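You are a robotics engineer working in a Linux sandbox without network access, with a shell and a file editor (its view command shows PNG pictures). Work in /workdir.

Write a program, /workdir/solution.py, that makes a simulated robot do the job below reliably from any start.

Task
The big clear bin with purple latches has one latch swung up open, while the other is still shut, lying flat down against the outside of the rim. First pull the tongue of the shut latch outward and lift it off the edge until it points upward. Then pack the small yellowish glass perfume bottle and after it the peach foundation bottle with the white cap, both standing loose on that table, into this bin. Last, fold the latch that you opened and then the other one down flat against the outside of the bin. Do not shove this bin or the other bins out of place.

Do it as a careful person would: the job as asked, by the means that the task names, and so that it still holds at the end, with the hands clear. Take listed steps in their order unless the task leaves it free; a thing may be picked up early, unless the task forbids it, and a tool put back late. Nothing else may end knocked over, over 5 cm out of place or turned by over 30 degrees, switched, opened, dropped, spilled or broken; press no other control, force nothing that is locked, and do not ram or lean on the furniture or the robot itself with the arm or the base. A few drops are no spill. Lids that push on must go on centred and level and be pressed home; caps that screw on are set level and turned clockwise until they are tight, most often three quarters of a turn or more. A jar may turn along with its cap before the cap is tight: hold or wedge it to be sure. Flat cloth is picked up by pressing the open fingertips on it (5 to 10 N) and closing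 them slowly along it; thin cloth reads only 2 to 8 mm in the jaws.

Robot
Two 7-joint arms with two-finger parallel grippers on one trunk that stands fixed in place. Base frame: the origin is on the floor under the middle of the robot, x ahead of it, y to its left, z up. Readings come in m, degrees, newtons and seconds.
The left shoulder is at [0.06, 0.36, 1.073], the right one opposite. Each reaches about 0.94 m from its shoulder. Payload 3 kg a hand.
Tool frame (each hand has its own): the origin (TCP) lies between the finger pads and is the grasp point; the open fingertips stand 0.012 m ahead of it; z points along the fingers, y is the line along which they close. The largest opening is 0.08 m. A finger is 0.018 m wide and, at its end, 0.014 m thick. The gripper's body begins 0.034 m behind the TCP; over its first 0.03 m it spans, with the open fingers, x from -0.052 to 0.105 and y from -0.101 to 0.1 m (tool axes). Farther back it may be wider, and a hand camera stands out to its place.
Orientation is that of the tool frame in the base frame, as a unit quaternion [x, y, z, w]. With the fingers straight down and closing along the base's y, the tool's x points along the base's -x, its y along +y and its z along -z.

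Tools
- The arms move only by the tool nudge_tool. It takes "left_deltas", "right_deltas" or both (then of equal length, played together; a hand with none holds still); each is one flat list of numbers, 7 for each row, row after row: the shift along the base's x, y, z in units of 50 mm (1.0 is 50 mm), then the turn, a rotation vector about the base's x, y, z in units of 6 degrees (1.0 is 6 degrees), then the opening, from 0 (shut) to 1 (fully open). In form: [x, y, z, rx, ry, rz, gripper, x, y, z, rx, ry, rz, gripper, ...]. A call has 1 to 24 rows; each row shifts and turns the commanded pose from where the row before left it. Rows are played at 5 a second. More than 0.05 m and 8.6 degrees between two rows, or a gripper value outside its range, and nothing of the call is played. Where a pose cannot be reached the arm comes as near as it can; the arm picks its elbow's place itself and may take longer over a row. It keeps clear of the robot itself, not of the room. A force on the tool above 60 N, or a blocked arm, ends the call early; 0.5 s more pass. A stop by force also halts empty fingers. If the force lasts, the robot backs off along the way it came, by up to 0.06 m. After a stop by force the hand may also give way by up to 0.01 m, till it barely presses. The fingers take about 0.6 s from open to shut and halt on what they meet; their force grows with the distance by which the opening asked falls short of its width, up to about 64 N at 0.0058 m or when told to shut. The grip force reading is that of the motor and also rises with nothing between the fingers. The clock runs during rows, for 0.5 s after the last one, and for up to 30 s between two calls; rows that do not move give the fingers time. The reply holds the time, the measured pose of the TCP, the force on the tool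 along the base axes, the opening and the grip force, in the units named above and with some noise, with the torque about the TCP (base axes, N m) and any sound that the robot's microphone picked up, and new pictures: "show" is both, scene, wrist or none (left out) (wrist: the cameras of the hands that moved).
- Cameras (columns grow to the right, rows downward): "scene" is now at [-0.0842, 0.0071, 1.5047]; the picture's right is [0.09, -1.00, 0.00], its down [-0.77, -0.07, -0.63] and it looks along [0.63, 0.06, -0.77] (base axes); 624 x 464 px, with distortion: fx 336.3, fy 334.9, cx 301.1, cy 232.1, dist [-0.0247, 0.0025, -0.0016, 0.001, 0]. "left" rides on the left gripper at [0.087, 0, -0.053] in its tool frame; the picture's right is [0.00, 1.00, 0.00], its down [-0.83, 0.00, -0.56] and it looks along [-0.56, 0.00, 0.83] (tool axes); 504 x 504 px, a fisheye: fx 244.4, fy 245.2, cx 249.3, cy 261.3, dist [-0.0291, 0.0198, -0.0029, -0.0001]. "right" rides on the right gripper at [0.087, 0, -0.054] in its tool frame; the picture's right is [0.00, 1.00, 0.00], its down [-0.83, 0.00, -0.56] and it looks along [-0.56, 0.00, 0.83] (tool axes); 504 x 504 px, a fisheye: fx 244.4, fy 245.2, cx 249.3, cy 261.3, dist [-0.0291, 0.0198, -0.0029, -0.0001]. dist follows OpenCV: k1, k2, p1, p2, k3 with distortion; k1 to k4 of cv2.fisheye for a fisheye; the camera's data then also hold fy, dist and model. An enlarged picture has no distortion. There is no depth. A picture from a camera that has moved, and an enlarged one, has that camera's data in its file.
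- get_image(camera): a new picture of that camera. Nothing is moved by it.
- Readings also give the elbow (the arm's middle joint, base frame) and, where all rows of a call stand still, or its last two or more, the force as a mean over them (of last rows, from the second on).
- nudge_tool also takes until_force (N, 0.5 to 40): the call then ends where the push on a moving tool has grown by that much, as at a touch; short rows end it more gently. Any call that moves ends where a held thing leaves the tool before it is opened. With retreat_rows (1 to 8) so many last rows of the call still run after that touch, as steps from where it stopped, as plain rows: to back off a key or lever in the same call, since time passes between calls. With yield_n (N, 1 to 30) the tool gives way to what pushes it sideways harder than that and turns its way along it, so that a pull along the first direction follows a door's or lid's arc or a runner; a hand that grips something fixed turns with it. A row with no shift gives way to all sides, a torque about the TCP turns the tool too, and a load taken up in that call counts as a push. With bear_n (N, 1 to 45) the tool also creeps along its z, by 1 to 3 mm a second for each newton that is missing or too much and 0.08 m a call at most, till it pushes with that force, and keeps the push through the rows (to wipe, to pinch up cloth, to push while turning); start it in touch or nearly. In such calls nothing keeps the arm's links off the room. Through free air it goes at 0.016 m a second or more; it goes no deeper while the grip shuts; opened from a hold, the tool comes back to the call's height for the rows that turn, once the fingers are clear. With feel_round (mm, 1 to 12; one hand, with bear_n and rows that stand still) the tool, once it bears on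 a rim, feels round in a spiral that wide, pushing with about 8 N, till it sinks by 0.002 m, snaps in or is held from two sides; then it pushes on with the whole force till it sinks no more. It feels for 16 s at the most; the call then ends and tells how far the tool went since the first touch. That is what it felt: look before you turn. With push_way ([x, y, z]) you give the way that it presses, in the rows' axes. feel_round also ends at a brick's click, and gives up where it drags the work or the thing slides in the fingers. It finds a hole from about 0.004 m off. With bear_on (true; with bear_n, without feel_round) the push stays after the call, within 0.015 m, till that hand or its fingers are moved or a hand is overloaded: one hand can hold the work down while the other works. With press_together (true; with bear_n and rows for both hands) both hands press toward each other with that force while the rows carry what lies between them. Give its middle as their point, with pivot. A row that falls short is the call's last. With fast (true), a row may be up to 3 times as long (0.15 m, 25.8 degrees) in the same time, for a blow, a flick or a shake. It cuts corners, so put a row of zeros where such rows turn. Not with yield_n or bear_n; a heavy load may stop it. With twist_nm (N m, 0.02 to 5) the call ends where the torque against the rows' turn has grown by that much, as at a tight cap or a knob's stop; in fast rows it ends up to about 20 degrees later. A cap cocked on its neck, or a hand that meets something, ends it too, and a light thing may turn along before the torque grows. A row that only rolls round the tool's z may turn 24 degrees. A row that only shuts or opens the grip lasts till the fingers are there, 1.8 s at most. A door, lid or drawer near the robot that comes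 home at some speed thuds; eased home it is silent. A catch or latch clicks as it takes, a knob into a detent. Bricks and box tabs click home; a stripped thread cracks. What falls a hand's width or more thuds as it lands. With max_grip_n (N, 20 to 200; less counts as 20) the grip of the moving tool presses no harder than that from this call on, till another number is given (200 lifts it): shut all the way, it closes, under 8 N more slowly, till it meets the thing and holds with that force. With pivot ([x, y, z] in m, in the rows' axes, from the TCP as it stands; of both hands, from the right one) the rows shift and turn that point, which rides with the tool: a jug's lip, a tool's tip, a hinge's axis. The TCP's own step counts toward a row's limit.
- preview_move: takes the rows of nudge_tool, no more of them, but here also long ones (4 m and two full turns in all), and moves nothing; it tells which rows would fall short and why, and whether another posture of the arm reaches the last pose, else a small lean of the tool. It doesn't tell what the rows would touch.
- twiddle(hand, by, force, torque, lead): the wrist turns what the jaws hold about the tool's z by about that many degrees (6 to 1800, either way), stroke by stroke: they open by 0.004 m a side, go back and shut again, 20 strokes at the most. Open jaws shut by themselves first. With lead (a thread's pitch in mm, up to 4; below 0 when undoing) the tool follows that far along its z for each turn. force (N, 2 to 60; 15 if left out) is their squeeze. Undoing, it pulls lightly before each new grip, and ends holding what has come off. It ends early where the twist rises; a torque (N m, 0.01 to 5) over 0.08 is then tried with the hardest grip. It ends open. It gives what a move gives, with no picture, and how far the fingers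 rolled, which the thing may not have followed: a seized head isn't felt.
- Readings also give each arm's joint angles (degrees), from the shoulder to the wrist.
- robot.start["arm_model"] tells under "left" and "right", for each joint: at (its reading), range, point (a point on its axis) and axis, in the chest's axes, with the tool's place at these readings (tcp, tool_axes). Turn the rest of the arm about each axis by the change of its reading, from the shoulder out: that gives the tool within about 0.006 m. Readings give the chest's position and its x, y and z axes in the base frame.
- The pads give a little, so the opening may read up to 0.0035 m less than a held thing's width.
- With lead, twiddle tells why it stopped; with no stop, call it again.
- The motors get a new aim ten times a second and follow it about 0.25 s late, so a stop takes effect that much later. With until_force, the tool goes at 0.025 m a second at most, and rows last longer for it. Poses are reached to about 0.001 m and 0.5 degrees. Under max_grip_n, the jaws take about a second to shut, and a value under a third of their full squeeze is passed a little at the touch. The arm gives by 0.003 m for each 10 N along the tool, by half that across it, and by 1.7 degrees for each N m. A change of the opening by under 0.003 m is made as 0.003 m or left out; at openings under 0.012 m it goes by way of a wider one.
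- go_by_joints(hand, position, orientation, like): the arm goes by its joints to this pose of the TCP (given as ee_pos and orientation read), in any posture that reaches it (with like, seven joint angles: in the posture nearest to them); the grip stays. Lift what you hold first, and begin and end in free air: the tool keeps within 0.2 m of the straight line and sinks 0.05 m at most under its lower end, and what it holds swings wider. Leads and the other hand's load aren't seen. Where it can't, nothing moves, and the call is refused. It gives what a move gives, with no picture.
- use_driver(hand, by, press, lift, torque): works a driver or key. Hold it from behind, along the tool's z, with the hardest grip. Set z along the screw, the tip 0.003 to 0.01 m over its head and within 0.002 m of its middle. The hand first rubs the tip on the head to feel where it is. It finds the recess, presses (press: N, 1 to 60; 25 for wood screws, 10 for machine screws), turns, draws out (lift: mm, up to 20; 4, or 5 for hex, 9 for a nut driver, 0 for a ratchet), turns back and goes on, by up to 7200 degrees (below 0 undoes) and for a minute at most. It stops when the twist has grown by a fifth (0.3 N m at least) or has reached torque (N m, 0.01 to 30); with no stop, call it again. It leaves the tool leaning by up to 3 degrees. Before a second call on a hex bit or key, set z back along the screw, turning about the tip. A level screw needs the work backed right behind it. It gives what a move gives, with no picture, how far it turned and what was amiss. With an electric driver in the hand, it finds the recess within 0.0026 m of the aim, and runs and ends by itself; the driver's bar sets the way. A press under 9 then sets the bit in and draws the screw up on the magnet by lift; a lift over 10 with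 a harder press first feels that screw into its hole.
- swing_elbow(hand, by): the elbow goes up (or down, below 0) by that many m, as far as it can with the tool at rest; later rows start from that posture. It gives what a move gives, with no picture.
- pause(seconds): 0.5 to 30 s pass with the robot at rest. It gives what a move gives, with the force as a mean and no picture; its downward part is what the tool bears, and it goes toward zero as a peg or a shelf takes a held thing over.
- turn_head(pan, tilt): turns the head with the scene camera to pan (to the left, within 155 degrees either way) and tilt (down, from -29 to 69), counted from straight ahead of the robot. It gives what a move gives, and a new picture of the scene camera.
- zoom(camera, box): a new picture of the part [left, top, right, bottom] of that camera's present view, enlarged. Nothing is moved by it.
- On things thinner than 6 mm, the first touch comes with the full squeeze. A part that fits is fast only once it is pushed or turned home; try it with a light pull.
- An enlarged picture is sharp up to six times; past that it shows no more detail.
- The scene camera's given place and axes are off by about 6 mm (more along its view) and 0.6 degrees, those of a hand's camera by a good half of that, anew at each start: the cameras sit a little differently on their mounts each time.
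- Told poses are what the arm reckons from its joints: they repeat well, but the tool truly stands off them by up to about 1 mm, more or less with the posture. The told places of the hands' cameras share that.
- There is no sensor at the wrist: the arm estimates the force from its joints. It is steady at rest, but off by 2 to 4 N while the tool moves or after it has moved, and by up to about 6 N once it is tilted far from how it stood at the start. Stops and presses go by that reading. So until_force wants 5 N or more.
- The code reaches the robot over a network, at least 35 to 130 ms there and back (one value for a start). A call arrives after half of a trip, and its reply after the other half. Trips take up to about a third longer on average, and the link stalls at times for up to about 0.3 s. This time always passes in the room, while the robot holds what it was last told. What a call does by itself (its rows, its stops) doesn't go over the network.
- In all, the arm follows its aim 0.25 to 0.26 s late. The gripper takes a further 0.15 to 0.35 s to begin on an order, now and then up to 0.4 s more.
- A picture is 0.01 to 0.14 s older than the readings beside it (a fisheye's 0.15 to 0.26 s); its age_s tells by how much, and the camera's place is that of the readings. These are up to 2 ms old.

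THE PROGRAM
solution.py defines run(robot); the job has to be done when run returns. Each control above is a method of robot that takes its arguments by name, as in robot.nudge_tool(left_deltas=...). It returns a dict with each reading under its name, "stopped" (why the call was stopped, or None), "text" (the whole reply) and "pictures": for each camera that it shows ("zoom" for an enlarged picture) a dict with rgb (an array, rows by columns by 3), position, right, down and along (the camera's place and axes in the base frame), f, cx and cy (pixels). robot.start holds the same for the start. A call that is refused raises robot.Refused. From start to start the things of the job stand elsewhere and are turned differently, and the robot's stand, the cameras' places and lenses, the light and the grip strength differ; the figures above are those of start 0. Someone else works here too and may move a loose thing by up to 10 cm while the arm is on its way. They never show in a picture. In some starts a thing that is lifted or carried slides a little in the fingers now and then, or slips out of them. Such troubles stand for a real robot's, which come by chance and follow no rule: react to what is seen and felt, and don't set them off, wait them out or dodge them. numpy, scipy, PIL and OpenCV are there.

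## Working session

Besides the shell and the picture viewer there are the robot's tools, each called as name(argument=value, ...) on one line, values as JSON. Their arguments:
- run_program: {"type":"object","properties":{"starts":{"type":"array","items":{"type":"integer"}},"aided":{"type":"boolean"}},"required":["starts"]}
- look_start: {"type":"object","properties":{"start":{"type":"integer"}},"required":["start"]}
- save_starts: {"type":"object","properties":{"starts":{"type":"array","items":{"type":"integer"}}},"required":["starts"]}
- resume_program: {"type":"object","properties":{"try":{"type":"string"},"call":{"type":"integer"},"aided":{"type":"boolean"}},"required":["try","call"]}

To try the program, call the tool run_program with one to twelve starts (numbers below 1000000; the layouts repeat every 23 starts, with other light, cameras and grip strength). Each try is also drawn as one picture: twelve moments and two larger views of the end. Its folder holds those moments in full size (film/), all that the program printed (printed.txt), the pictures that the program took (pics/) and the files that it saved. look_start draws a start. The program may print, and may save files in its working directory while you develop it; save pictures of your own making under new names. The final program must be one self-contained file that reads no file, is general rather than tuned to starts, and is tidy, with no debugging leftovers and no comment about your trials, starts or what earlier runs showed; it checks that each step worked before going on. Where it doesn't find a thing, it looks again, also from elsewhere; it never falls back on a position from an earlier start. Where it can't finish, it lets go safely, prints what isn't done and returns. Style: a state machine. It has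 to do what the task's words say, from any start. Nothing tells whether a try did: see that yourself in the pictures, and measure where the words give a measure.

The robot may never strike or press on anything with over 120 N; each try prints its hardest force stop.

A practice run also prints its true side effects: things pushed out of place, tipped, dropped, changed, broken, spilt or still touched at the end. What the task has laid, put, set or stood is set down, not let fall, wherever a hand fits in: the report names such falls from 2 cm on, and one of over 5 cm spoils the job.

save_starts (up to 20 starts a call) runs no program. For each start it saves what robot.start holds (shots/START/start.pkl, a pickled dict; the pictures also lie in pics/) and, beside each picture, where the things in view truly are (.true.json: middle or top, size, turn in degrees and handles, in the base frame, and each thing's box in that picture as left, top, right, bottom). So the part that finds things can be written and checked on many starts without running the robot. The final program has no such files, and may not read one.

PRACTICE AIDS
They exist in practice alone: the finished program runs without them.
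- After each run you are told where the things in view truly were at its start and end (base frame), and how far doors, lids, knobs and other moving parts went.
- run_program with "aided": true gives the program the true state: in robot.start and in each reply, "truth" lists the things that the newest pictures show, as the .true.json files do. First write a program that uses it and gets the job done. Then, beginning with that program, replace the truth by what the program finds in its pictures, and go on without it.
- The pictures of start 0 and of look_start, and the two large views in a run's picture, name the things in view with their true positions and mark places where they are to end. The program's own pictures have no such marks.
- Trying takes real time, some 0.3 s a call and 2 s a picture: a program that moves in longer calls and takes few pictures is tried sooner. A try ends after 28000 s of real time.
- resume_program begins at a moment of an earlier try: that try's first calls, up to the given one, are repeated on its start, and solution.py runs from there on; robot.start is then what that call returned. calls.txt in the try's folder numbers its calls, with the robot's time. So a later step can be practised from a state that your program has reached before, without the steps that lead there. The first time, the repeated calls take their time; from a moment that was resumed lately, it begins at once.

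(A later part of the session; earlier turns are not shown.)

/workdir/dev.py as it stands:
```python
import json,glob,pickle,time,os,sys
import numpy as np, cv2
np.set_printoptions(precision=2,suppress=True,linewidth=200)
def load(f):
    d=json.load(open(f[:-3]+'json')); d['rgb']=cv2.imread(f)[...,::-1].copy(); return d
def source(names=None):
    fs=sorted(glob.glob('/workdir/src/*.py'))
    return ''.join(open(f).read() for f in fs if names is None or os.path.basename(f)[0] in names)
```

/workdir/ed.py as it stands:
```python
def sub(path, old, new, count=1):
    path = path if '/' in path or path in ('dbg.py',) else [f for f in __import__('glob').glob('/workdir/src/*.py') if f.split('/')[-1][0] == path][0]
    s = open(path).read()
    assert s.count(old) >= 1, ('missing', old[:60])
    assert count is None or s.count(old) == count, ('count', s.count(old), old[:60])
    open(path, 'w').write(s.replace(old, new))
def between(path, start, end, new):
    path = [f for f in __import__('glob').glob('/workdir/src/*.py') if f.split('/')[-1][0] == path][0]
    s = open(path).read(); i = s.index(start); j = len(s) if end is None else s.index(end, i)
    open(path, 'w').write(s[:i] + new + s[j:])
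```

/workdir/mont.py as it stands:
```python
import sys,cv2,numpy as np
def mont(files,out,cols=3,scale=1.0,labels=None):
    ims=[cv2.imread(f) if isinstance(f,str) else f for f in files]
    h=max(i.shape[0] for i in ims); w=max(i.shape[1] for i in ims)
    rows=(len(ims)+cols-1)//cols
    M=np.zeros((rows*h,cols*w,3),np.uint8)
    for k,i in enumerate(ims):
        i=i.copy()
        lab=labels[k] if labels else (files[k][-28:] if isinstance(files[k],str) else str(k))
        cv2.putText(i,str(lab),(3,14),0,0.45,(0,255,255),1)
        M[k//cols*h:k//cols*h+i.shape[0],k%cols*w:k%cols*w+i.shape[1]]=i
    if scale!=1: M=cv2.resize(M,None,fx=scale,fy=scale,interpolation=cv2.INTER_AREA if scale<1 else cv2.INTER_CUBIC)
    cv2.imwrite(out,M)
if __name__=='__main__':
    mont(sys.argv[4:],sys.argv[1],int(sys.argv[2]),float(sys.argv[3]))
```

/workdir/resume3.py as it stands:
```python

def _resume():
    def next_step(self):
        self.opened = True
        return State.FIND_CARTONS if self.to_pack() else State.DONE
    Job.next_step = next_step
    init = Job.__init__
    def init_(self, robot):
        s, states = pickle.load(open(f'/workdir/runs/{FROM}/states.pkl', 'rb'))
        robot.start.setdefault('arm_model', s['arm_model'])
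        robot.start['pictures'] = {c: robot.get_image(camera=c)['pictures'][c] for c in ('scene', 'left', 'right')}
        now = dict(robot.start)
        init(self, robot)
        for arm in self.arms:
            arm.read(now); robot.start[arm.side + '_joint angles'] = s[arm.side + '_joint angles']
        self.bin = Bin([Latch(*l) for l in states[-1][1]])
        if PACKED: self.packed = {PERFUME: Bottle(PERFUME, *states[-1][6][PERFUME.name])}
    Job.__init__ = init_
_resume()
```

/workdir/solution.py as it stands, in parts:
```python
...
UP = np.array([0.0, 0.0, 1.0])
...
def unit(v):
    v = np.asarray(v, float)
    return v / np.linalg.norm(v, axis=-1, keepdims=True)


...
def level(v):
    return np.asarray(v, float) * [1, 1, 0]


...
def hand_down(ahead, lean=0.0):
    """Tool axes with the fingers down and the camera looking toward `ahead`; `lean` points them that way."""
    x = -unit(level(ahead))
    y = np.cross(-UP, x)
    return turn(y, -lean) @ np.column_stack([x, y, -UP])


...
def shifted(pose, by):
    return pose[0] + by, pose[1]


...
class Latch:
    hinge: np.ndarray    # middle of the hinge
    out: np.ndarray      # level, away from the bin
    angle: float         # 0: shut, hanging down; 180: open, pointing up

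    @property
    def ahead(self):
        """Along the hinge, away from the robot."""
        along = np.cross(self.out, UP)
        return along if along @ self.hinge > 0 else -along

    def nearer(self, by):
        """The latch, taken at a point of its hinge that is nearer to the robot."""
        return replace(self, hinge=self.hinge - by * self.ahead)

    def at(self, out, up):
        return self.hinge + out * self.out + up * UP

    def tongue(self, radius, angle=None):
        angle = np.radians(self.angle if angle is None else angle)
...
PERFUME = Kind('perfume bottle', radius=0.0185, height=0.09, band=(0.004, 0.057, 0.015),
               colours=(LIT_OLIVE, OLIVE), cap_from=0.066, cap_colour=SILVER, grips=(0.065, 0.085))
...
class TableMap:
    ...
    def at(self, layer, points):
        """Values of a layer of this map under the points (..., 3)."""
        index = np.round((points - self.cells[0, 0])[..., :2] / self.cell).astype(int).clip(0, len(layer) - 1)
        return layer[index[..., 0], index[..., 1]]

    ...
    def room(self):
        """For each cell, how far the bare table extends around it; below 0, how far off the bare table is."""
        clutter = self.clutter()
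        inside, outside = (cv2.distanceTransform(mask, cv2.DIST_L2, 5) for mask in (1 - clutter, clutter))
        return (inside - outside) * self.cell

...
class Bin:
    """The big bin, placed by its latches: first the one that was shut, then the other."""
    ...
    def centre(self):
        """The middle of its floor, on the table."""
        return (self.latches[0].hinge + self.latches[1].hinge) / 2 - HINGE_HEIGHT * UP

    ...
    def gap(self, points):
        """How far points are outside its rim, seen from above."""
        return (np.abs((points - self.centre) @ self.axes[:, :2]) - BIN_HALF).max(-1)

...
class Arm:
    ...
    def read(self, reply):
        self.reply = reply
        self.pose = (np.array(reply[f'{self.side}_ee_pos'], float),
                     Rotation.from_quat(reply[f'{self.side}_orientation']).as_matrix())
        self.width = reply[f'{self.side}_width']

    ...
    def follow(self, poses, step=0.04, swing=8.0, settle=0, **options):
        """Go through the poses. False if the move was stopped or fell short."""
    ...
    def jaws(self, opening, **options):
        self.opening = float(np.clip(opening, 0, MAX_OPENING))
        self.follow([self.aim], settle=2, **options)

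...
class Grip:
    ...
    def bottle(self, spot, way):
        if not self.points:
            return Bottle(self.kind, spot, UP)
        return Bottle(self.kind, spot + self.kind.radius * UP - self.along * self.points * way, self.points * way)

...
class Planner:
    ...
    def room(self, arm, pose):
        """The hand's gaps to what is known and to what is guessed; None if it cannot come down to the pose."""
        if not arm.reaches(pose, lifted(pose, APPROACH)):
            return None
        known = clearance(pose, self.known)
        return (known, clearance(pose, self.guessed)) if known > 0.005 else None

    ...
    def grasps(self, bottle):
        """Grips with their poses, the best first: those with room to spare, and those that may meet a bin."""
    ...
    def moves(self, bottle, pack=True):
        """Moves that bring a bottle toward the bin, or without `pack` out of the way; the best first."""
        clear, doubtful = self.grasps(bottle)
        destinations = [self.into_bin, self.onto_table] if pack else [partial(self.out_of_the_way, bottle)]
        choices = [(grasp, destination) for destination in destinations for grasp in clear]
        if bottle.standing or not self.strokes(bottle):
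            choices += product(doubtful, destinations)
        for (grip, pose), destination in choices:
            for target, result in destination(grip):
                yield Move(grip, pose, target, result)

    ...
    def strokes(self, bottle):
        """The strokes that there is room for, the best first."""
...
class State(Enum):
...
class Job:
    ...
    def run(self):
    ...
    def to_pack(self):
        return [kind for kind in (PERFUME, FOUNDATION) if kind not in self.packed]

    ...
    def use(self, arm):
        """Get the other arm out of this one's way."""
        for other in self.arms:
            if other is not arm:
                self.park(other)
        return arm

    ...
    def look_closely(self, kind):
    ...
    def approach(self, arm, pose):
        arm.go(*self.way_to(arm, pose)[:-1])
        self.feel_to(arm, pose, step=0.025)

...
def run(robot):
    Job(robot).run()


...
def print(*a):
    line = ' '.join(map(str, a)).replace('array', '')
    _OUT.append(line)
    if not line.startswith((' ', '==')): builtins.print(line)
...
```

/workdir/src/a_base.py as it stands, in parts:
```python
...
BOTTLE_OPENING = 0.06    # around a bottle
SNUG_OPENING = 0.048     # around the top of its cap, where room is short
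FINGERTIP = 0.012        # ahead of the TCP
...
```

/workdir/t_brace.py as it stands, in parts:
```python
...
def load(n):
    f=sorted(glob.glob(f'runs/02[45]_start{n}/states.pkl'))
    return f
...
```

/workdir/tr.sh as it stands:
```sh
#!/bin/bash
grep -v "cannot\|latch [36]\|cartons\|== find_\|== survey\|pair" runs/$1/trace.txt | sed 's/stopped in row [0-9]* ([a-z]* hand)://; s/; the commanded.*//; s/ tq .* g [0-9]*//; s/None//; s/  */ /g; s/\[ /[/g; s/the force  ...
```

run_program(starts=[398217,41,6918,2318,2314,2320], aided=true)

```text
start 398217: the program ran to its end; ended at 160 s after 131 calls; force stops 0; side effects: none; picture: runs/070_start398217/film.png
truly, at the start (base frame, m): purple bin latch middle [0.722, 0.104, 0.914], turned to 0.0 degrees (shut 0.0, open 180.0); slim perfume bottle middle [0.836, -0.3, 0.791], turned -16.0 degrees; brow kit bin middle [0.718, 0.292, 0.836], turned 1.0 degrees; peach foundation bottle middle [0.671, -0.248, 0.805], turned 68.0 degrees; purple bin latch middle [0.713, 0.48, 0.931], turned to 180.0 degrees (shut 0.0, open 180.0)
truly, at the end (base frame, m): purple bin latch middle [0.722, 0.104, 0.914], turned to 0.0 degrees (shut 0.0, open 180.0); slim perfume bottle middle [0.71, -0.046, 0.791], turned -34.0 degrees; brow kit bin middle [0.718, 0.292, 0.836], turned 1.0 degrees; peach foundation bottle middle [0.671, -0.248, 0.805], turned 68.0 degrees; purple bin latch middle [0.713, 0.48, 0.931], turned to 180.0 degrees (shut 0.0, open 180.0); wand concealer bag middle [0.363, 0.754, 0.84], turned 165.0 degrees; wand concealer bag middle [0.402, 0.855, 0.896], turned 0.0 degrees; wand concealer bag middle [0.524, 0.776, 0.903], turned -23.0 degrees; wand concealer bag middle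 [0.487, 0.755, 0.847], turned 1.0 degrees; lip balm bag middle [0.226, 0.701, 0.793], turned -178.0 degrees; wand concealer bag middle [0.163, 0.81, 0.842], turned 14.0 degrees; wand concealer bag middle [0.374, 0.878, 0.862], turned 176.0 degrees
truly, parts that move: purple bin latch turns from 0 (shut) to 180 (open) degrees: 0 at the start, 0 to 0 on the way, 0 at the end; purple bin latch turns from 0 (shut) to 180 (open) degrees: 180 at the start, 180 to 180 on the way, 180 at the end
Done.

start 41: the program ran to its end; ended at 160 s after 130 calls; force stops 0; side effects: none; picture: runs/070_start41/film.png
truly, at the start (base frame, m): purple bin latch middle [0.722, 0.104, 0.914], turned to 0.0 degrees (shut 0.0, open 180.0); slim perfume bottle middle [0.836, -0.3, 0.791], turned -16.0 degrees; brow kit bin middle [0.718, 0.292, 0.836], turned 1.0 degrees; peach foundation bottle middle [0.671, -0.248, 0.805], turned 68.0 degrees; purple bin latch middle [0.713, 0.48, 0.931], turned to 180.0 degrees (shut 0.0, open 180.0); brick lipstick middle [0.807, -0.403, 0.835], turned 21.0 degrees; brick lipstick middle [0.78, -0.398, 0.82], turned 87.0 degrees; white brow kit middle [0.928, -0.067, 0.811], turned 101.0 degrees; brick lipstick middle [0.835, -0.389, 0.814], turned 21.0 degrees; brick lipstick middle [0.784, -0.381, 0.787], turned -6.0 degrees
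truly, at the end (base frame, m): purple bin latch middle [0.722, 0.104, 0.914], turned to 0.0 degrees (shut 0.0, open 180.0); slim perfume bottle middle [0.689, -0.047, 0.791], turned 65.0 degrees; brow kit bin middle [0.718, 0.292, 0.836], turned 1.0 degrees; peach foundation bottle middle [0.671, -0.248, 0.805], turned 68.0 degrees; purple bin latch middle [0.713, 0.48, 0.931], turned to 180.0 degrees (shut 0.0, open 180.0); wand concealer bag middle [0.102, 0.804, 0.915], turned 15.0 degrees; wand concealer bag middle [0.363, 0.754, 0.84], turned 165.0 degrees; wand concealer bag middle [0.402, 0.855, 0.896], turned 0.0 degrees; wand concealer bag middle [0.524, 0.776, 0.903], turned -23.0 degrees; wand concealer bag middle [0.097, 0.801, 0.879], turned 106.0 degrees; wand concealer bag middle [0.487, 0.755, 0.847], turned 1.0 degrees; lip balm bag middle [0.226, 0.701, 0.793], turned -178.0 degrees; wand concealer bag middle [0.163, 0.81, 0.842], turned 14.0 degrees
truly, parts that move: purple bin latch turns from 0 (shut) to 180 (open) degrees: 0 at the start, 0 to 0 on the way, 0 at the end; purple bin latch turns from 0 (shut) to 180 (open) degrees: 180 at the start, 180 to 180 on the way, 180 at the end
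Done.

start 6918: the program ran to its end; ended at 158 s after 130 calls; force stops 0; side effects: none; picture: runs/070_start6918/film.png
truly, at the start (base frame, m): purple bin latch middle [0.722, 0.104, 0.914], turned to 0.0 degrees (shut 0.0, open 180.0); slim perfume bottle middle [0.836, -0.3, 0.791], turned -16.0 degrees; brow kit bin middle [0.718, 0.292, 0.836], turned 1.0 degrees; peach foundation bottle middle [0.671, -0.248, 0.805], turned 68.0 degrees; purple bin latch middle [0.713, 0.48, 0.931], turned to 180.0 degrees (shut 0.0, open 180.0); brick lipstick middle [0.78, -0.398, 0.82], turned 87.0 degrees; brick lipstick middle [0.807, -0.403, 0.835], turned 21.0 degrees
truly, at the end (base frame, m): purple bin latch middle [0.722, 0.104, 0.914], turned to 0.0 degrees (shut 0.0, open 180.0); slim perfume bottle middle [0.688, -0.048, 0.791], turned -36.0 degrees; brow kit bin middle [0.718, 0.292, 0.836], turned 1.0 degrees; peach foundation bottle middle [0.671, -0.248, 0.805], turned 68.0 degrees; purple bin latch middle [0.713, 0.48, 0.931], turned to 180.0 degrees (shut 0.0, open 180.0); wand concealer bag middle [0.363, 0.754, 0.84], turned 165.0 degrees; wand concealer bag middle [0.402, 0.855, 0.896], turned 0.0 degrees; wand concealer bag middle [0.524, 0.776, 0.903], turned -23.0 degrees; wand concealer bag middle [0.487, 0.755, 0.847], turned 1.0 degrees; lip balm bag middle [0.226, 0.701, 0.793], turned -178.0 degrees; wand concealer bag middle [0.374, 0.878, 0.862], turned 176.0 degrees
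truly, parts that move: purple bin latch turns from 0 (shut) to 180 (open) degrees: 0 at the start, 0 to 0 on the way, 0 at the end; purple bin latch turns from 0 (shut) to 180 (open) degrees: 180 at the start, 180 to 180 on the way, 180 at the end
Done.

start 2318: the program ran to its end; ended at 160 s after 131 calls; force stops 0; side effects: none; picture: runs/070_start2318/film.png
truly, at the start (base frame, m): purple bin latch middle [0.722, 0.104, 0.914], turned to 0.0 degrees (shut 0.0, open 180.0); slim perfume bottle middle [0.836, -0.3, 0.791], turned -16.0 degrees; brow kit bin middle [0.718, 0.292, 0.836], turned 1.0 degrees; peach foundation bottle middle [0.671, -0.248, 0.805], turned 68.0 degrees; purple bin latch middle [0.713, 0.48, 0.931], turned to 180.0 degrees (shut 0.0, open 180.0); cream brow kit middle [0.676, 0.356, 0.792], turned 109.0 degrees; mascara bag middle [0.667, 0.207, 0.804], turned 88.0 degrees; mascara bag middle [0.661, 0.374, 0.768], turned 92.0 degrees; navy brow kit middle [0.752, 0.198, 0.828], turned 109.0 degrees; cream brow kit middle [0.747, 0.347, 0.792], turned 113.0 degrees; mascara bag middle [0.666, 0.209, 0.768], turned 91.0 degrees; mascara bag middle [0.773, 0.209, 0.804], turned 92.0 degrees; mascara bag middle [0.77, 0.377, 0.768], turned 92.0 degrees
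truly, at the end (base frame, m): purple bin latch middle [0.722, 0.104, 0.914], turned to 0.0 degrees (shut 0.0, open 180.0); slim perfume bottle middle [0.709, -0.045, 0.791], turned 63.0 degrees; brow kit bin middle [0.718, 0.292, 0.836], turned 1.0 degrees; peach foundation bottle middle [0.671, -0.248, 0.805], turned 68.0 degrees; purple bin latch middle [0.713, 0.48, 0.931], turned to 180.0 degrees (shut 0.0, open 180.0); wand concealer bag middle [0.363, 0.754, 0.84], turned 165.0 degrees; wand concealer bag middle [0.402, 0.855, 0.896], turned 0.0 degrees; wand concealer bag middle [0.524, 0.776, 0.903], turned -23.0 degrees; wand concealer bag middle [0.487, 0.755, 0.847], turned 1.0 degrees; lip balm bag middle [0.226, 0.701, 0.793], turned -178.0 degrees
truly, parts that move: purple bin latch turns from 0 (shut) to 180 (open) degrees: 0 at the start, 0 to 0 on the way, 0 at the end; purple bin latch turns from 0 (shut) to 180 (open) degrees: 180 at the start, 180 to 180 on the way, 180 at the end
Done.

start 2314: the program ran to its end; ended at 164 s after 130 calls; force stops 0; side effects: none; picture: runs/070_start2314/film.png
truly, at the start (base frame, m): purple bin latch middle [0.706, 0.068, 0.906], turned to 0.0 degrees (shut 0.0, open 180.0); slim perfume bottle middle [0.672, -0.474, 0.782], turned 1.0 degrees; brow kit bin middle [0.704, 0.256, 0.827], turned 1.0 degrees; peach foundation bottle middle [0.71, -0.231, 0.796], turned 167.0 degrees; purple bin latch middle [0.702, 0.444, 0.923], turned to 180.0 degrees (shut 0.0, open 180.0)
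truly, at the end (base frame, m): purple bin latch middle [0.706, 0.068, 0.906], turned to 0.0 degrees (shut 0.0, open 180.0); slim perfume bottle middle [0.668, -0.085, 0.782], turned 37.0 degrees; brow kit bin middle [0.704, 0.256, 0.827], turned 1.0 degrees; peach foundation bottle middle [0.71, -0.231, 0.796], turned 167.0 degrees; purple bin latch middle [0.702, 0.444, 0.923], turned to 180.0 degrees (shut 0.0, open 180.0); wand concealer bag middle [0.397, 0.823, 0.888], turned -1.0 degrees; wand concealer bag middle [0.356, 0.722, 0.832], turned 164.0 degrees; wand concealer bag middle [0.517, 0.742, 0.894], turned -24.0 degrees; wand concealer bag middle [0.48, 0.722, 0.839], turned 0.0 degrees; wand concealer bag middle [0.369, 0.847, 0.854], turned 175.0 degrees; lip balm bag middle [0.219, 0.671, 0.784], turned -179.0 degrees
truly, parts that move: purple bin latch turns from 0 (shut) to 180 (open) degrees: 0 at the start, 0 to 0 on the way, 0 at the end; purple bin latch turns from 0 (shut) to 180 (open) degrees: 180 at the start, 180 to 180 on the way, 180 at the end
Done.

start 2320: the program ran to its end; ended at 176 s after 132 calls; force stops 0; side effects: none; picture: runs/070_start2320/film.png
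truly, at the start (base frame, m): purple bin latch middle [0.685, -0.041, 0.913], turned to 0.0 degrees (shut 0.0, open 180.0); slim perfume bottle middle [0.779, -0.357, 0.79], turned -145.0 degrees; brow kit bin middle [0.7, 0.147, 0.835], turned -4.0 degrees; peach foundation bottle middle [0.708, -0.253, 0.804], turned 55.0 degrees; purple bin latch middle [0.715, 0.334, 0.93], turned to 180.0 degrees (shut 0.0, open 180.0); cream brow kit middle [0.665, 0.214, 0.791], turned 103.0 degrees; mascara bag middle [0.652, 0.233, 0.767], turned 86.0 degrees; cream brow kit middle [0.735, 0.198, 0.791], turned 107.0 degrees; mascara bag middle [0.641, 0.067, 0.803], turned 82.0 degrees; navy brow kit middle [0.724, 0.05, 0.827], turned 104.0 degrees
truly, at the end (base frame, m): purple bin latch middle [0.685, -0.041, 0.913], turned to 0.0 degrees (shut 0.0, open 180.0); slim perfume bottle middle [0.707, -0.111, 0.79], turned 10.0 degrees; brow kit bin middle [0.7, 0.147, 0.835], turned -4.0 degrees; peach foundation bottle middle [0.708, -0.253, 0.804], turned 55.0 degrees; purple bin latch middle [0.715, 0.334, 0.93], turned to 180.0 degrees (shut 0.0, open 180.0); wand concealer bag middle [0.47, 0.791, 0.895], turned -2.0 degrees; wand concealer bag middle [0.427, 0.691, 0.84], turned 163.0 degrees; lip balm bag middle [0.289, 0.643, 0.792], turned 180.0 degrees; wand concealer bag middle [0.443, 0.815, 0.861], turned 174.0 degrees; wand concealer bag middle [0.291, 0.717, 0.797], turned -89.0 degrees; wand concealer bag middle [0.33, 0.726, 0.8], turned -51.0 degrees; lip balm bag middle [0.221, 0.658, 0.794], turned -51.0 degrees; wand concealer bag middle [0.589, 0.707, 0.902], turned -25.0 degrees
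truly, parts that move: purple bin latch turns from 0 (shut) to 180 (open) degrees: 0 at the start, 0 to 0 on the way, 0 at the end; purple bin latch turns from 0 (shut) to 180 (open) degrees: 180 at the start, 180 to 180 on the way, 180 at the end
Done.
```

```bash
cd /workdir && for r in runs/070_*; do echo $r; grep CHOSE $r/trace.txt; bash tr.sh ${r#runs/} | grep "True\|False\|PICK" | sed -n '2,3p;6,9p'; done; python3 mont.py v/a.png 6 1.1 runs/070_*/nook*.png
```

```text
runs/070_start2314
    CHOSE a65 l40 t-0 s0 r34 clear 34 ['a85 l0 t0 s30 r12', 'a85 l12 t0 s30 r16', 'a85 l0 t0 s-15 r10']
 right True [0.672 -0.475 0.803] to [0.672 -0.475 0.802] lean 40 w 60.1 [0.4 0.2 -0.2] 
 right True [0.672 -0.475 0.803] to [0.672 -0.475 0.802] lean 40 w 35.8 [0.5 0.2 -0.4] 
runs/070_start2318
    CHOSE a85 l0 t0 s-60 r6 clear 0 ['a85 l0 t0 s-60 r6', 'a85 l0 t0 s45 r4', 'a85 l0 t0 s120 r6']
 right True [0.836 -0.3 0.831] to [0.836 -0.299 0.83 ] lean 0 w 47.9 [-1.4 2.1 0.3] 
 right True [0.836 -0.3 0.831] to [0.836 -0.299 0.83 ] lean 0 w 32.1 [-0.1 0.8 -0.3] 
runs/070_start2320
    CHOSE a65 l24 t0 s-90 r44 clear 15 ['a85 l12 t0 s105 r44', 'a85 l12 t-0 s90 r38', 'a85 l0 t0 s75 r30']
 right True [0.78 -0.356 0.81 ] to [0.779 -0.358 0.81 ] lean 24 w 60.0 [0.5 1.5 -1.3] 
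 right True [0.78 -0.356 0.81 ] to [0.779 -0.358 0.81 ] lean 24 w 34.4 [0.7 1.5 -1.3] 
runs/070_start398217
    CHOSE a85 l0 t0 s45 r4 clear 0 ['a85 l0 t0 s45 r4', 'a85 l12 t-0 s-60 r6', 'a85 l0 t0 s-60 r2']
 right True [0.839 -0.302 0.835] to [0.838 -0.302 0.83 ] lean 1 w 47.9 [-2.1 -0.5 7.3] 
 right True [0.838 -0.302 0.83 ] to [0.838 -0.302 0.83 ] lean 0 w 32.5 [-0.2 -0.1 0.4] 
runs/070_start41
    CHOSE a85 l0 t0 s-60 r6 clear 0 ['a85 l0 t0 s-60 r6', 'a85 l0 t0 s120 r6', 'a85 l12 t0 s-60 r8']
 right True [0.837 -0.3 0.831] to [0.836 -0.299 0.83 ] lean 0 w 48.0 [1.9 -1.3 1.4] 
 right True [0.837 -0.3 0.831] to [0.836 -0.299 0.83 ] lean 0 w 32.1 [1.8 -1.3 1.5] 
runs/070_start6918
    CHOSE a85 l0 t0 s45 r4 clear 0 ['a85 l0 t0 s45 r4', 'a85 l0 t0 s-60 r4', 'a85 l0 t0 s120 r4']
 right True [0.836 -0.3 0.832] to [0.836 -0.3 0.83 ] lean 0 w 47.9 [0.4 1.1 1.6] 
 right True [0.836 -0.3 0.832] to [0.836 -0.3 0.83 ] lean 0 w 32.5 [0.1 0.5 1.1] 
```

View /workdir/v/a.png

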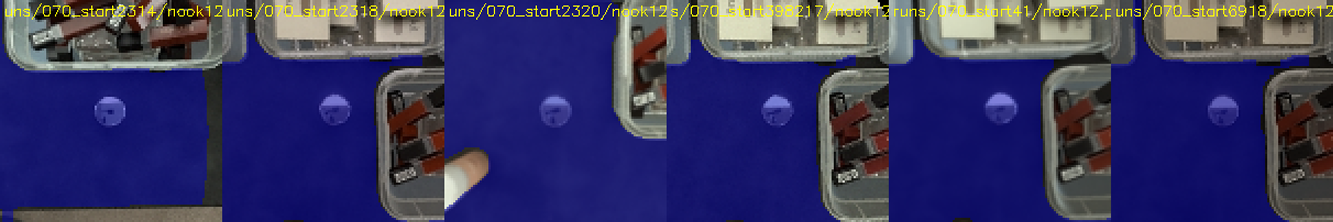

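```bash
cd /workdir && sed -i 's/^SNUG_OPENING = 0.048 /SNUG_OPENING = 0.044 /; s/^FINGER_BACKS = .*/FINGER_BACKS = np.array(list(product((-0.012, 0.012), (-0.045, 0.045), [-0.02])))   # their corners, when snug/' src/a_base.py && sed -n 28,42p src/a_base.py && (cat src/*.py dbg.py; echo "FROM='067_start398217'; PACKED=False"; cat resume3.py) > solution.py
```

```text
CARTON_HALF = np.array([0.0675, 0.026])
CLUTTER_HEIGHT = 0.13    # of the other bins with what is in them
CLUTTER_RIM = 0.11       # the height of their rims
CLUTTER_FLARE = 0.04     # how far their rims may stand out over what looks like bare table

# The hand.
MAX_OPENING = 0.08
BOTTLE_OPENING = 0.06    # around a bottle
SNUG_OPENING = 0.044     # around the top of its cap, where room is short
FINGERTIP = 0.012        # ahead of the TCP
FINGER_BACKS = np.array(list(product((-0.012, 0.012), (-0.045, 0.045), [-0.02])))   # their corners, when snug


class Trouble(Exception):
    """A step did not work out."""
```

resume_program(try="066_start398217", call=295, aided=true)

```text
start 398217: the program ran to its end; ended at 1063 s after 457 calls; force stops 0; side effects: none; picture: runs/071_start398217/film.png
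truly, at the start (base frame, m): purple bin latch middle [0.722, 0.104, 0.914], turned to 0.0 degrees (shut 0.0, open 180.0); slim perfume bottle middle [0.836, -0.3, 0.791], turned -16.0 degrees; brow kit bin middle [0.718, 0.292, 0.836], turned 1.0 degrees; peach foundation bottle middle [0.671, -0.248, 0.805], turned 68.0 degrees; purple bin latch middle [0.713, 0.48, 0.931], turned to 180.0 degrees (shut 0.0, open 180.0)
truly, at the end (base frame, m): purple bin latch middle [0.723, 0.106, 0.931], turned to 180.0 degrees (shut 0.0, open 180.0); slim perfume bottle middle [0.745, 0.348, 0.843], turned 135.0 degrees; brow kit bin middle [0.718, 0.294, 0.836], turned 2.0 degrees; peach foundation bottle middle [0.674, 0.358, 0.857], turned -169.0 degrees; purple bin latch middle [0.713, 0.482, 0.931], turned to 180.0 degrees (shut 0.0, open 180.0); wand concealer bag middle [0.363, 0.754, 0.84], turned 165.0 degrees; wand concealer bag middle [0.402, 0.855, 0.896], turned 0.0 degrees; wand concealer bag middle [0.524, 0.776, 0.903], turned -23.0 degrees; wand concealer bag middle [0.487, 0.755, 0.847], turned 1.0 degrees; lip balm bag middle [0.226, 0.701, 0.793], turned -178.0 degrees; wand concealer bag middle [0.163, 0.81, 0.842], turned 14.0 degrees; wand concealer bag middle [0.374, 0.878, 0.862], turned 176.0 degrees
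truly, parts that move: purple bin latch turns from 0 (shut) to 180 (open) degrees: 0 at the start, 0 to 0 on the way, 0 at the end; purple bin latch turns from 0 (shut) to 180 (open) degrees: 180 at the start, 180 to 180 on the way, 180 at the end; purple bin latch turns from 0 (shut) to 180 (open) degrees: 180 at the start, 180 to 180 on the way, 180 at the end; purple bin latch turns from 0 (shut) to 180 (open) degrees: 180 at the start, 180 to 180 on the way, 180 at the end
SET_ASIDE: the perfume bottle is not in the fingers
SET_ASIDE: the perfume bottle is not in the fingers
STOW: the foundation bottle is not in the fingers
Done.
```

```bash
cd /workdir && bash tr.sh 071_start398217 | grep -v "find " | cut -c1-110 | head -70
```

```text
 elbow [-0.1161, -0.5938, 1.2171] [-0.1332, -0.4469, 1.3221] [10.7, -51.3, -36.7, 129.2, -27.9, 94.9, -17.0] 
== pick t=438
 right True [0.684 0.034 0.815] to [0.684 0.034 0.816] lean 20 w 59.8 [0. -0.2 -0.5] 
 right True [0.684 0.035 0.766] to [0.684 0.034 0.766] lean 20 w 59.8 [-0.4 0. -0.4] 
 right True [0.684 0.035 0.767] to [0.684 0.034 0.766] lean 20 w 35.5 [-0.2 0.2 -0.4] 
== set_aside t=471
 right False [0.685 0.028 0.845] to [0.71 -0.066 0.846] lean 18 w 20.5 [0.2 -0.5 -1.1] the held thing left the
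SET_ASIDE: the perfume bottle is not in the fingers
== pick t=496
 right True [0.679 0.023 0.816] to [0.68 0.023 0.816] lean 20 w 59.8 [-0.4 -0.4 -0.4] 
 right True [0.68 0.023 0.767] to [0.68 0.023 0.766] lean 20 w 59.8 [-1.9 0.4 -0.7] 
 right True [0.68 0.023 0.767] to [0.68 0.023 0.766] lean 20 w 35.4 [-1.3 -0.8 1.2] 
== set_aside t=528
 right False [0.681 0.018 0.845] to [0.71 -0.066 0.846] lean 18 w 24.5 [-0.8 0.5 -1.7] the held thing left the
SET_ASIDE: the perfume bottle is not in the fingers
== pick t=553
 right True [0.675 0.013 0.816] to [0.675 0.013 0.816] lean 20 w 60.0 [-0.6 -0.4 -0.4] 
 right True [0.675 0.013 0.767] to [0.675 0.013 0.766] lean 20 w 60.0 [0.4 -0.6 -0.6] 
 right True [0.675 0.013 0.767] to [0.675 0.013 0.766] lean 20 w 35.1 [0.2 -0.7 -0.6] 
== set_aside t=585
 right False [0.71 -0.065 0.767] to [0.71 -0.066 0.746] lean 20 w 35.1 [-0.5 -0.4 0.9] touch
 right False [0.71 -0.065 0.767] to [0.71 -0.066 0.746] lean 20 w 35.1 [-0.5 -0.8 1. ] touch
== pick t=603
 elbow [0.126, -0.183, 1.339] [-0.132, -0.4468, 1.3219] [10.8, -51.2, -36.8, 129.0, -27.9, 95.2, -17.0] 
 right True [0.681 -0.063 0.815] to [0.681 -0.064 0.816] lean 45 w 60.0 [-2.4 0.3 -0.9] 
 right True [0.681 -0.063 0.766] to [0.681 -0.064 0.766] lean 45 w 60.0 [-3.2 1. -0.3] 
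 right True [0.681 -0.063 0.766] to [0.681 -0.064 0.766] lean 45 w 34.6 [-3.1 0.7 -0.4] 
== set_aside t=652
 right False [0.71 -0.046 0.815] to [0.71 -0.046 0.791] lean 45 w 34.6 [-2.6 1.2 -0.4] touch
 right False [0.71 -0.046 0.815] to [0.71 -0.046 0.791] lean 45 w 34.6 [-2.4 -0.1 -1.7] touch
== pick t=671
 left True [0.713 -0.046 0.858] to [0.715 -0.046 0.861] lean 0 w 60.0 [0.6 1.3 -3.2] 
 left True [0.713 -0.047 0.809] to [0.715 -0.046 0.811] lean 0 w 60.0 [0.3 1.3 -1.6] 
 left True [0.713 -0.047 0.81 ] to [0.715 -0.046 0.811] lean 0 w 35.5 [0. 1.4 -1.5] 
== stow t=708
 left False [0.746 0.348 0.861] to [0.746 0.348 0.846] lean 0 w 35.4 [0.4 1.4 -3.2] touch
 left False [0.746 0.348 0.861] to [0.746 0.348 0.846] lean 0 w 35.4 [0.3 1.9 -3.3] touch
== check_packed t=732
== pick t=765
 left True [0.67 -0.25 0.894] to [0.671 -0.249 0.896] lean 27 w 60.0 [0.7 1. -1.7] 
 left True [0.67 -0.249 0.846] to [0.671 -0.249 0.846] lean 27 w 60.0 [1.2 1.7 -1.6] 
 left True [0.669 -0.25 0.846] to [0.671 -0.249 0.846] lean 27 w 34.0 [1.4 2.4 0.7] 
== stow t=804
 left False [0.67 -0.177 1.085] to [0.676 0.356 1.086] lean 29 w 17.3 [1. 2.4 -1.8] the held thing left the to
STOW: the foundation bottle is not in the fingers
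== pick t=869
 right True [0.765 -0.268 0.816] to [0.764 -0.269 0.815] lean 20 w 59.7 [-1.2 -0.2 -1.3] 
 right True [0.764 -0.269 0.765] to [0.764 -0.269 0.765] lean 20 w 59.7 [-1.3 -1. 1.2] 
 right True [0.764 -0.269 0.766] to [0.764 -0.269 0.765] lean 20 w 33.4 [-1.3 -1.1 1.2] 
== set_aside t=904
 right False [0.71 -0.066 0.766] to [0.71 -0.066 0.745] lean 20 w 33.4 [-2.2 -0.5 -0.6] touch
 right False [0.71 -0.067 0.766] to [0.71 -0.066 0.745] lean 20 w 33.4 [-2. -0.3 -0.4] touch
== pick t=926
 right True [0.669 -0.065 0.815] to [0.67 -0.065 0.815] lean 45 w 60.1 [-1.1 1. -0.6] 
 right True [0.67 -0.065 0.765] to [0.67 -0.065 0.765] lean 45 w 60.1 [-3.2 0.8 -1.2] 
 right True [0.67 -0.065 0.765] to [0.67 -0.065 0.765] lean 45 w 33.4 [-3.3 0.7 -1.2] 
== set_aside t=970
 right False [0.71 -0.046 0.848] to [0.71 -0.046 0.826] lean 45 w 33.3 [-0.4 -1.2 0.1] touch
 right False [0.71 -0.046 0.848] to [0.71 -0.046 0.826] lean 45 w 33.3 [-0.8 0.1 -0.8] touch
== pick t=989
 left True [0.712 -0.046 0.897] to [0.712 -0.045 0.896] lean 1 w 59.8 [0.5 1.5 -2. ] 
 left True [0.713 -0.045 0.847] to [0.712 -0.045 0.846] lean 1 w 59.8 [-0.1 2.2 -0.5] 
 left True [0.713 -0.045 0.847] to [0.712 -0.045 0.846] lean 1 w 35.4 [0. 2.2 -0.6] 
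== stow t=1025
 left False [0.676 0.357 0.899] to [0.676 0.357 0.878] lean 0 w 35.3 [1.3 0.8 -0.4] touch
 left False [0.676 0.357 0.899] to [0.676 0.357 0.878] lean 0 w 35.3 [1. 0.6 0.1] touch
== check_packed t=1048
Done.
```

```bash
cd /workdir && python3 - <<'E'
import glob,re,numpy as np,pickle
from hz import *
out=[]
for f in sorted(glob.glob('runs/*/trace.txt')):
    T=open(f).read().split('\n'); run=f[:-10]
    try: L=pickle.load(open(run+'/states.pkl','rb'))[1][-1][1]; B=Bin([Latch(*l) for l in L])
    except Exception: continue
    for i,l in enumerate(T):
        if 'left the tool' in l and not any('DROP' in x for x in T[max(i-3,0):i]):
            p=np.array(re.search(r'\[([^\]]*)\]',l).group(1).split(),float)
            out.append('%s g%.0f h%.0f'%(run[5:8],100*B.gap(p),100*(p[2]-B.centre[2])))
print(len(out)); print('; '.join(out))
E
grep -l "not in the fingers" runs/*/printed.txt | wc -l; grep -h "over the bin" runs/*/printed.txt | sort | uniq -c; cat runs/058_start740846/printed.txt; cat dropin.py | tail -15; grep -l "let the bottles fall into\|fall over the bin\|into the bin from" runs/*/solution.py
```

```text
41
      1 The foundation bottle left the fingers over the bin and is not on the table, but is not seen clearly.
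STOW: the foundation bottle is not in the fingers
PICK: no hand has a way to take the foundation bottle
PICK: no hand has a way to take the foundation bottle
PICK: no hand has a way to take the foundation bottle
PICK: no hand has a way to take the foundation bottle
PICK: no hand has a way to take the foundation bottle
PICK: no hand has a way to take the foundation bottle
PICK: no hand has a way to take the foundation bottle
PICK: no hand has a way to take the foundation bottle
PICK: no hand has a way to take the foundation bottle
PICK: no hand has a way to take the foundation bottle
PICK: no hand has a way to take the foundation bottle
PICK: no hand has a way to take the foundation bottle
PICK: no hand has a way to take the foundation bottle
PICK: no hand has a way to take the foundation bottle
PICK: no hand has a way to take the foundation bottle
Not done: pack the foundation bottle; fold the latch that was shut; fold the other latch.
    pick = Job.pick
    def pick_(self):
        k = self.to_pack()[0]; b = self.loose[k]; L = self.bin.latch(0)
        while not b.standing and pushed[k] < 2 and PUSH(k):
            pushed[k] += 1
            b = self.look_closely(k); out = (b.middle - L.hinge) @ L.out; foot = level(b.middle) + self.over_table(0.025) * UP
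            ax = hand_down(-L.out, 28); a = (foot + (0.04 + 0.05 * abs(b.axis @ L.out)) * L.out, ax); z = (foot - (out - 0.024) * L.out, ax)
            arm = self.best_arm(z)
            if arm.can_follow([*self.way_to(arm, a), z]) and self.planner(k).is_roomy(arm, a):
                arm.opening = 0.035; self.approach(arm, a); arm.follow([z], step=0.005, until_force=6); arm.follow([shifted(arm.aim, 0.04 * L.out + 0.04 * UP)]); print('    PUSHED')
            else: pushed[k] = 2
        return pick(self)
    Job.pick = pick_
PUSH = lambda k: False
_harness()Traceback (most recent call last):
  File "<stdin>", line 10, in <module>
AttributeError: 'NoneType' object has no attribute 'group'
```

```bash
cd /workdir && python3 - <<'E'
import glob,re,numpy as np,pickle
from hz import *
out=[]
for f in sorted(glob.glob('runs/*/trace.txt')):
    T=open(f).read().split('\n'); run=f[:-10]
    try: L=pickle.load(open(run+'/states.pkl','rb'))[1][-1][1]; B=Bin([Latch(*l) for l in L])
    except Exception: continue
    for i,l in enumerate(T):
        if 'left the tool' in l and '[' in l and not any('DROP' in x for x in T[max(i-3,0):i]):
            p=np.array(re.search(r'\[([^\]]*)\]',l).group(1).split(),float)
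            out.append('%s g%.0f h%.0f'%(run[5:8],100*B.gap(p),100*(p[2]-B.centre[2])))
print(len(out)); print('; '.join(out))
E
diff drop.py dropin.py; for f in runs/*/trace.txt; do grep -q "DROP" $f && grep -q "bin.covers(p\[0\]\|gap(p\[0\]) < " ${f%trace.txt}solution.py && echo $f; done
```

```text
53
024 g29 h10; 024 g9 h28; 024 g16 h18; 027 g0 h34; 027 g22 h11; 028 g15 h34; 028 g13 h15; 029 g34 h10; 030 g15 h11; 030 g14 h14; 031 g37 h19; 031 g35 h10; 031 g38 h11; 031 g10 h18; 032 g13 h10; 033 g16 h34; 033 g22 h25; 033 g12 h34; 033 g21 h4; 033 g22 h10; 040 g10 h22; 040 g12 h20; 040 g16 h27; 040 g20 h14; 040 g41 h16; 052 g37 h21; 052 g28 h13; 052 g27 h10; 055 g30 h34; 055 g14 h10; 055 g14 h12; 055 g8 h34; 055 g17 h16; 055 g13 h34; 055 g15 h11; 056 g6 h26; 056 g16 h11; 056 g16 h16; 061 g2 h34; 062 g8 h20; 062 g8 h18; 062 g52 h10; 062 g57 h10; 062 g55 h10; 062 g7 h5; 062 g8 h15; 063 g15 h28; 065 g38 h10; 065 g18 h10; 065 g35 h19; 071 g8 h10; 071 g9 h10; 071 g28 h34
19,20c19,20
<             poses = [p for p in poses if self.bin.gap(p[0]) > 0.01]
<             self.carry(poses[:rng.integers(len(poses) // 3, len(poses)) + 1])
---
>             first = sum(self.bin.gap(p[0]) > 0.025 for p in poses)
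>             self.carry(poses[:rng.integers(first, first + 8) + 1])
37c37
< PUSH = lambda k: True
---
> PUSH = lambda k: False
```

```bash
cd /workdir && export OMP_NUM_THREADS=1 && python3 - <<'E'
from ed import *
sub('d','''    @property
    def middle(self):
''','''    @property
    def overhung(self):
        return bool(self.nook and self.nook.at(self.nook.room(), self.base) < self.kind.radius + 0.008)

    @property
    def middle(self):
''')
sub('h','''        clear, doubtful = self.grasps(bottle)
        destinations''','''        if bottle.overhung and self.strokes(bottle):
            return
        clear, doubtful = self.grasps(bottle)
        destinations''')
E
cat > under.py <<'E'

# ---- development: slide the perfume under the rim of the bin behind it first
def _harness():
    def next_step(self):
        self.opened = True
        return State.FIND_CARTONS if len(self.to_pack()) == 2 else State.DONE
    Job.next_step = next_step
    pick = Job.pick; done = []
    def pick_(self):
        if not done:
            done.append(1); b = self.look_closely(PERFUME); R = b.nook.room(); C = b.nook.cells[R <= 0]
            d = level(C[np.argmin(np.linalg.norm(C - b.nook.around, axis=1))] - b.base); w = unit(d); arm = self.use(self.arms[1])
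            a = (b.base + 0.065 * UP - 0.004 * w, hand_down(w, 50)); e = shifted(a, -0.035 * w + 0.03 * UP)
            arm.opening = 0.06; self.approach(arm, e); arm.follow([a], step=0.005); arm.jaws(0, max_grip_n=25)
            arm.follow([shifted(a, d - 0.011 * w + 0.001 * UP)], step=0.003, until_force=6); arm.jaws(0.045); arm.jaws(0.06)
            arm.follow([shifted(arm.aim, -0.05 * w + 0.04 * UP)], step=0.01); print('    STOOD', d)
        return pick(self)
    Job.pick = pick_
_harness()
E
cat src/*.py dbg.py under.py > solution.py
```

```text
(no output)
```

run_program(starts=[2314,2309], aided=true)

```text
start 2314: the program ran to its end; ended at 279 s after 203 calls; force stops 0; side effects: none; picture: runs/072_start2314/film.png
truly, at the start (base frame, m): purple bin latch middle [0.706, 0.068, 0.906], turned to 0.0 degrees (shut 0.0, open 180.0); slim perfume bottle middle [0.672, -0.474, 0.782], turned 1.0 degrees; brow kit bin middle [0.704, 0.256, 0.827], turned 1.0 degrees; peach foundation bottle middle [0.71, -0.231, 0.796], turned 167.0 degrees; purple bin latch middle [0.702, 0.444, 0.923], turned to 180.0 degrees (shut 0.0, open 180.0)
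truly, at the end (base frame, m): purple bin latch middle [0.706, 0.068, 0.906], turned to 0.0 degrees (shut 0.0, open 180.0); slim perfume bottle middle [0.734, 0.311, 0.834], turned 69.0 degrees; brow kit bin middle [0.704, 0.256, 0.827], turned 1.0 degrees; peach foundation bottle middle [0.71, -0.231, 0.796], turned 167.0 degrees; purple bin latch middle [0.702, 0.444, 0.923], turned to 180.0 degrees (shut 0.0, open 180.0); wand concealer bag middle [0.397, 0.823, 0.888], turned -1.0 degrees; wand concealer bag middle [0.356, 0.722, 0.832], turned 164.0 degrees; wand concealer bag middle [0.517, 0.742, 0.894], turned -24.0 degrees; wand concealer bag middle [0.48, 0.722, 0.839], turned 0.0 degrees; wand concealer bag middle [0.369, 0.847, 0.854], turned 175.0 degrees; lip balm bag middle [0.219, 0.671, 0.784], turned -179.0 degrees
truly, parts that move: purple bin latch turns from 0 (shut) to 180 (open) degrees: 0 at the start, 0 to 0 on the way, 0 at the end; purple bin latch turns from 0 (shut) to 180 (open) degrees: 180 at the start, 180 to 180 on the way, 180 at the end
PICK: the right hand did not get through: out of reach
Done.

start 2309: the program ran to its end; ended at 306 s after 224 calls; force stops 0; side effects: none; picture: runs/072_start2309/film.png
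truly, at the start (base frame, m): purple bin latch middle [0.681, 0.113, 0.918], turned to 0.0 degrees (shut 0.0, open 180.0); slim perfume bottle middle [0.733, -0.344, 0.795], turned 109.0 degrees; brow kit bin middle [0.694, 0.3, 0.84], turned -4.0 degrees; peach foundation bottle middle [0.669, -0.121, 0.809], turned -54.0 degrees; purple bin latch middle [0.708, 0.488, 0.935], turned to 180.0 degrees (shut 0.0, open 180.0); wand concealer bag middle [0.606, 0.737, 0.907], turned -31.0 degrees
truly, at the end (base frame, m): purple bin latch middle [0.681, 0.113, 0.918], turned to 0.0 degrees (shut 0.0, open 180.0); slim perfume bottle middle [0.729, 0.35, 0.847], turned 58.0 degrees; brow kit bin middle [0.694, 0.3, 0.84], turned -4.0 degrees; peach foundation bottle middle [0.669, -0.121, 0.809], turned -54.0 degrees; purple bin latch middle [0.708, 0.488, 0.935], turned to 180.0 degrees (shut 0.0, open 180.0); wand concealer bag middle [0.192, 0.823, 0.919], turned 7.0 degrees; wand concealer bag middle [0.187, 0.821, 0.883], turned 98.0 degrees; wand concealer bag middle [0.444, 0.737, 0.845], turned 157.0 degrees; wand concealer bag middle [0.254, 0.82, 0.846], turned 6.0 degrees; wand concealer bag middle [0.497, 0.832, 0.9], turned -8.0 degrees; lip balm bag middle [0.301, 0.703, 0.797], turned 174.0 degrees; lip balm bag middle [0.235, 0.725, 0.799], turned -56.0 degrees
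truly, parts that move: purple bin latch turns from 0 (shut) to 180 (open) degrees: 0 at the start, 0 to 0 on the way, 0 at the end; purple bin latch turns from 0 (shut) to 180 (open) degrees: 180 at the start, 180 to 180 on the way, 180 at the end
PICK: 'NoneType' object has no attribute 'room'
PICK: the right hand did not get through: stopped in row 12 (right hand): the force on the tool changed by as much as was asked; the commanded pose now lies on the row's line, as far along as the tool got
Done.
```

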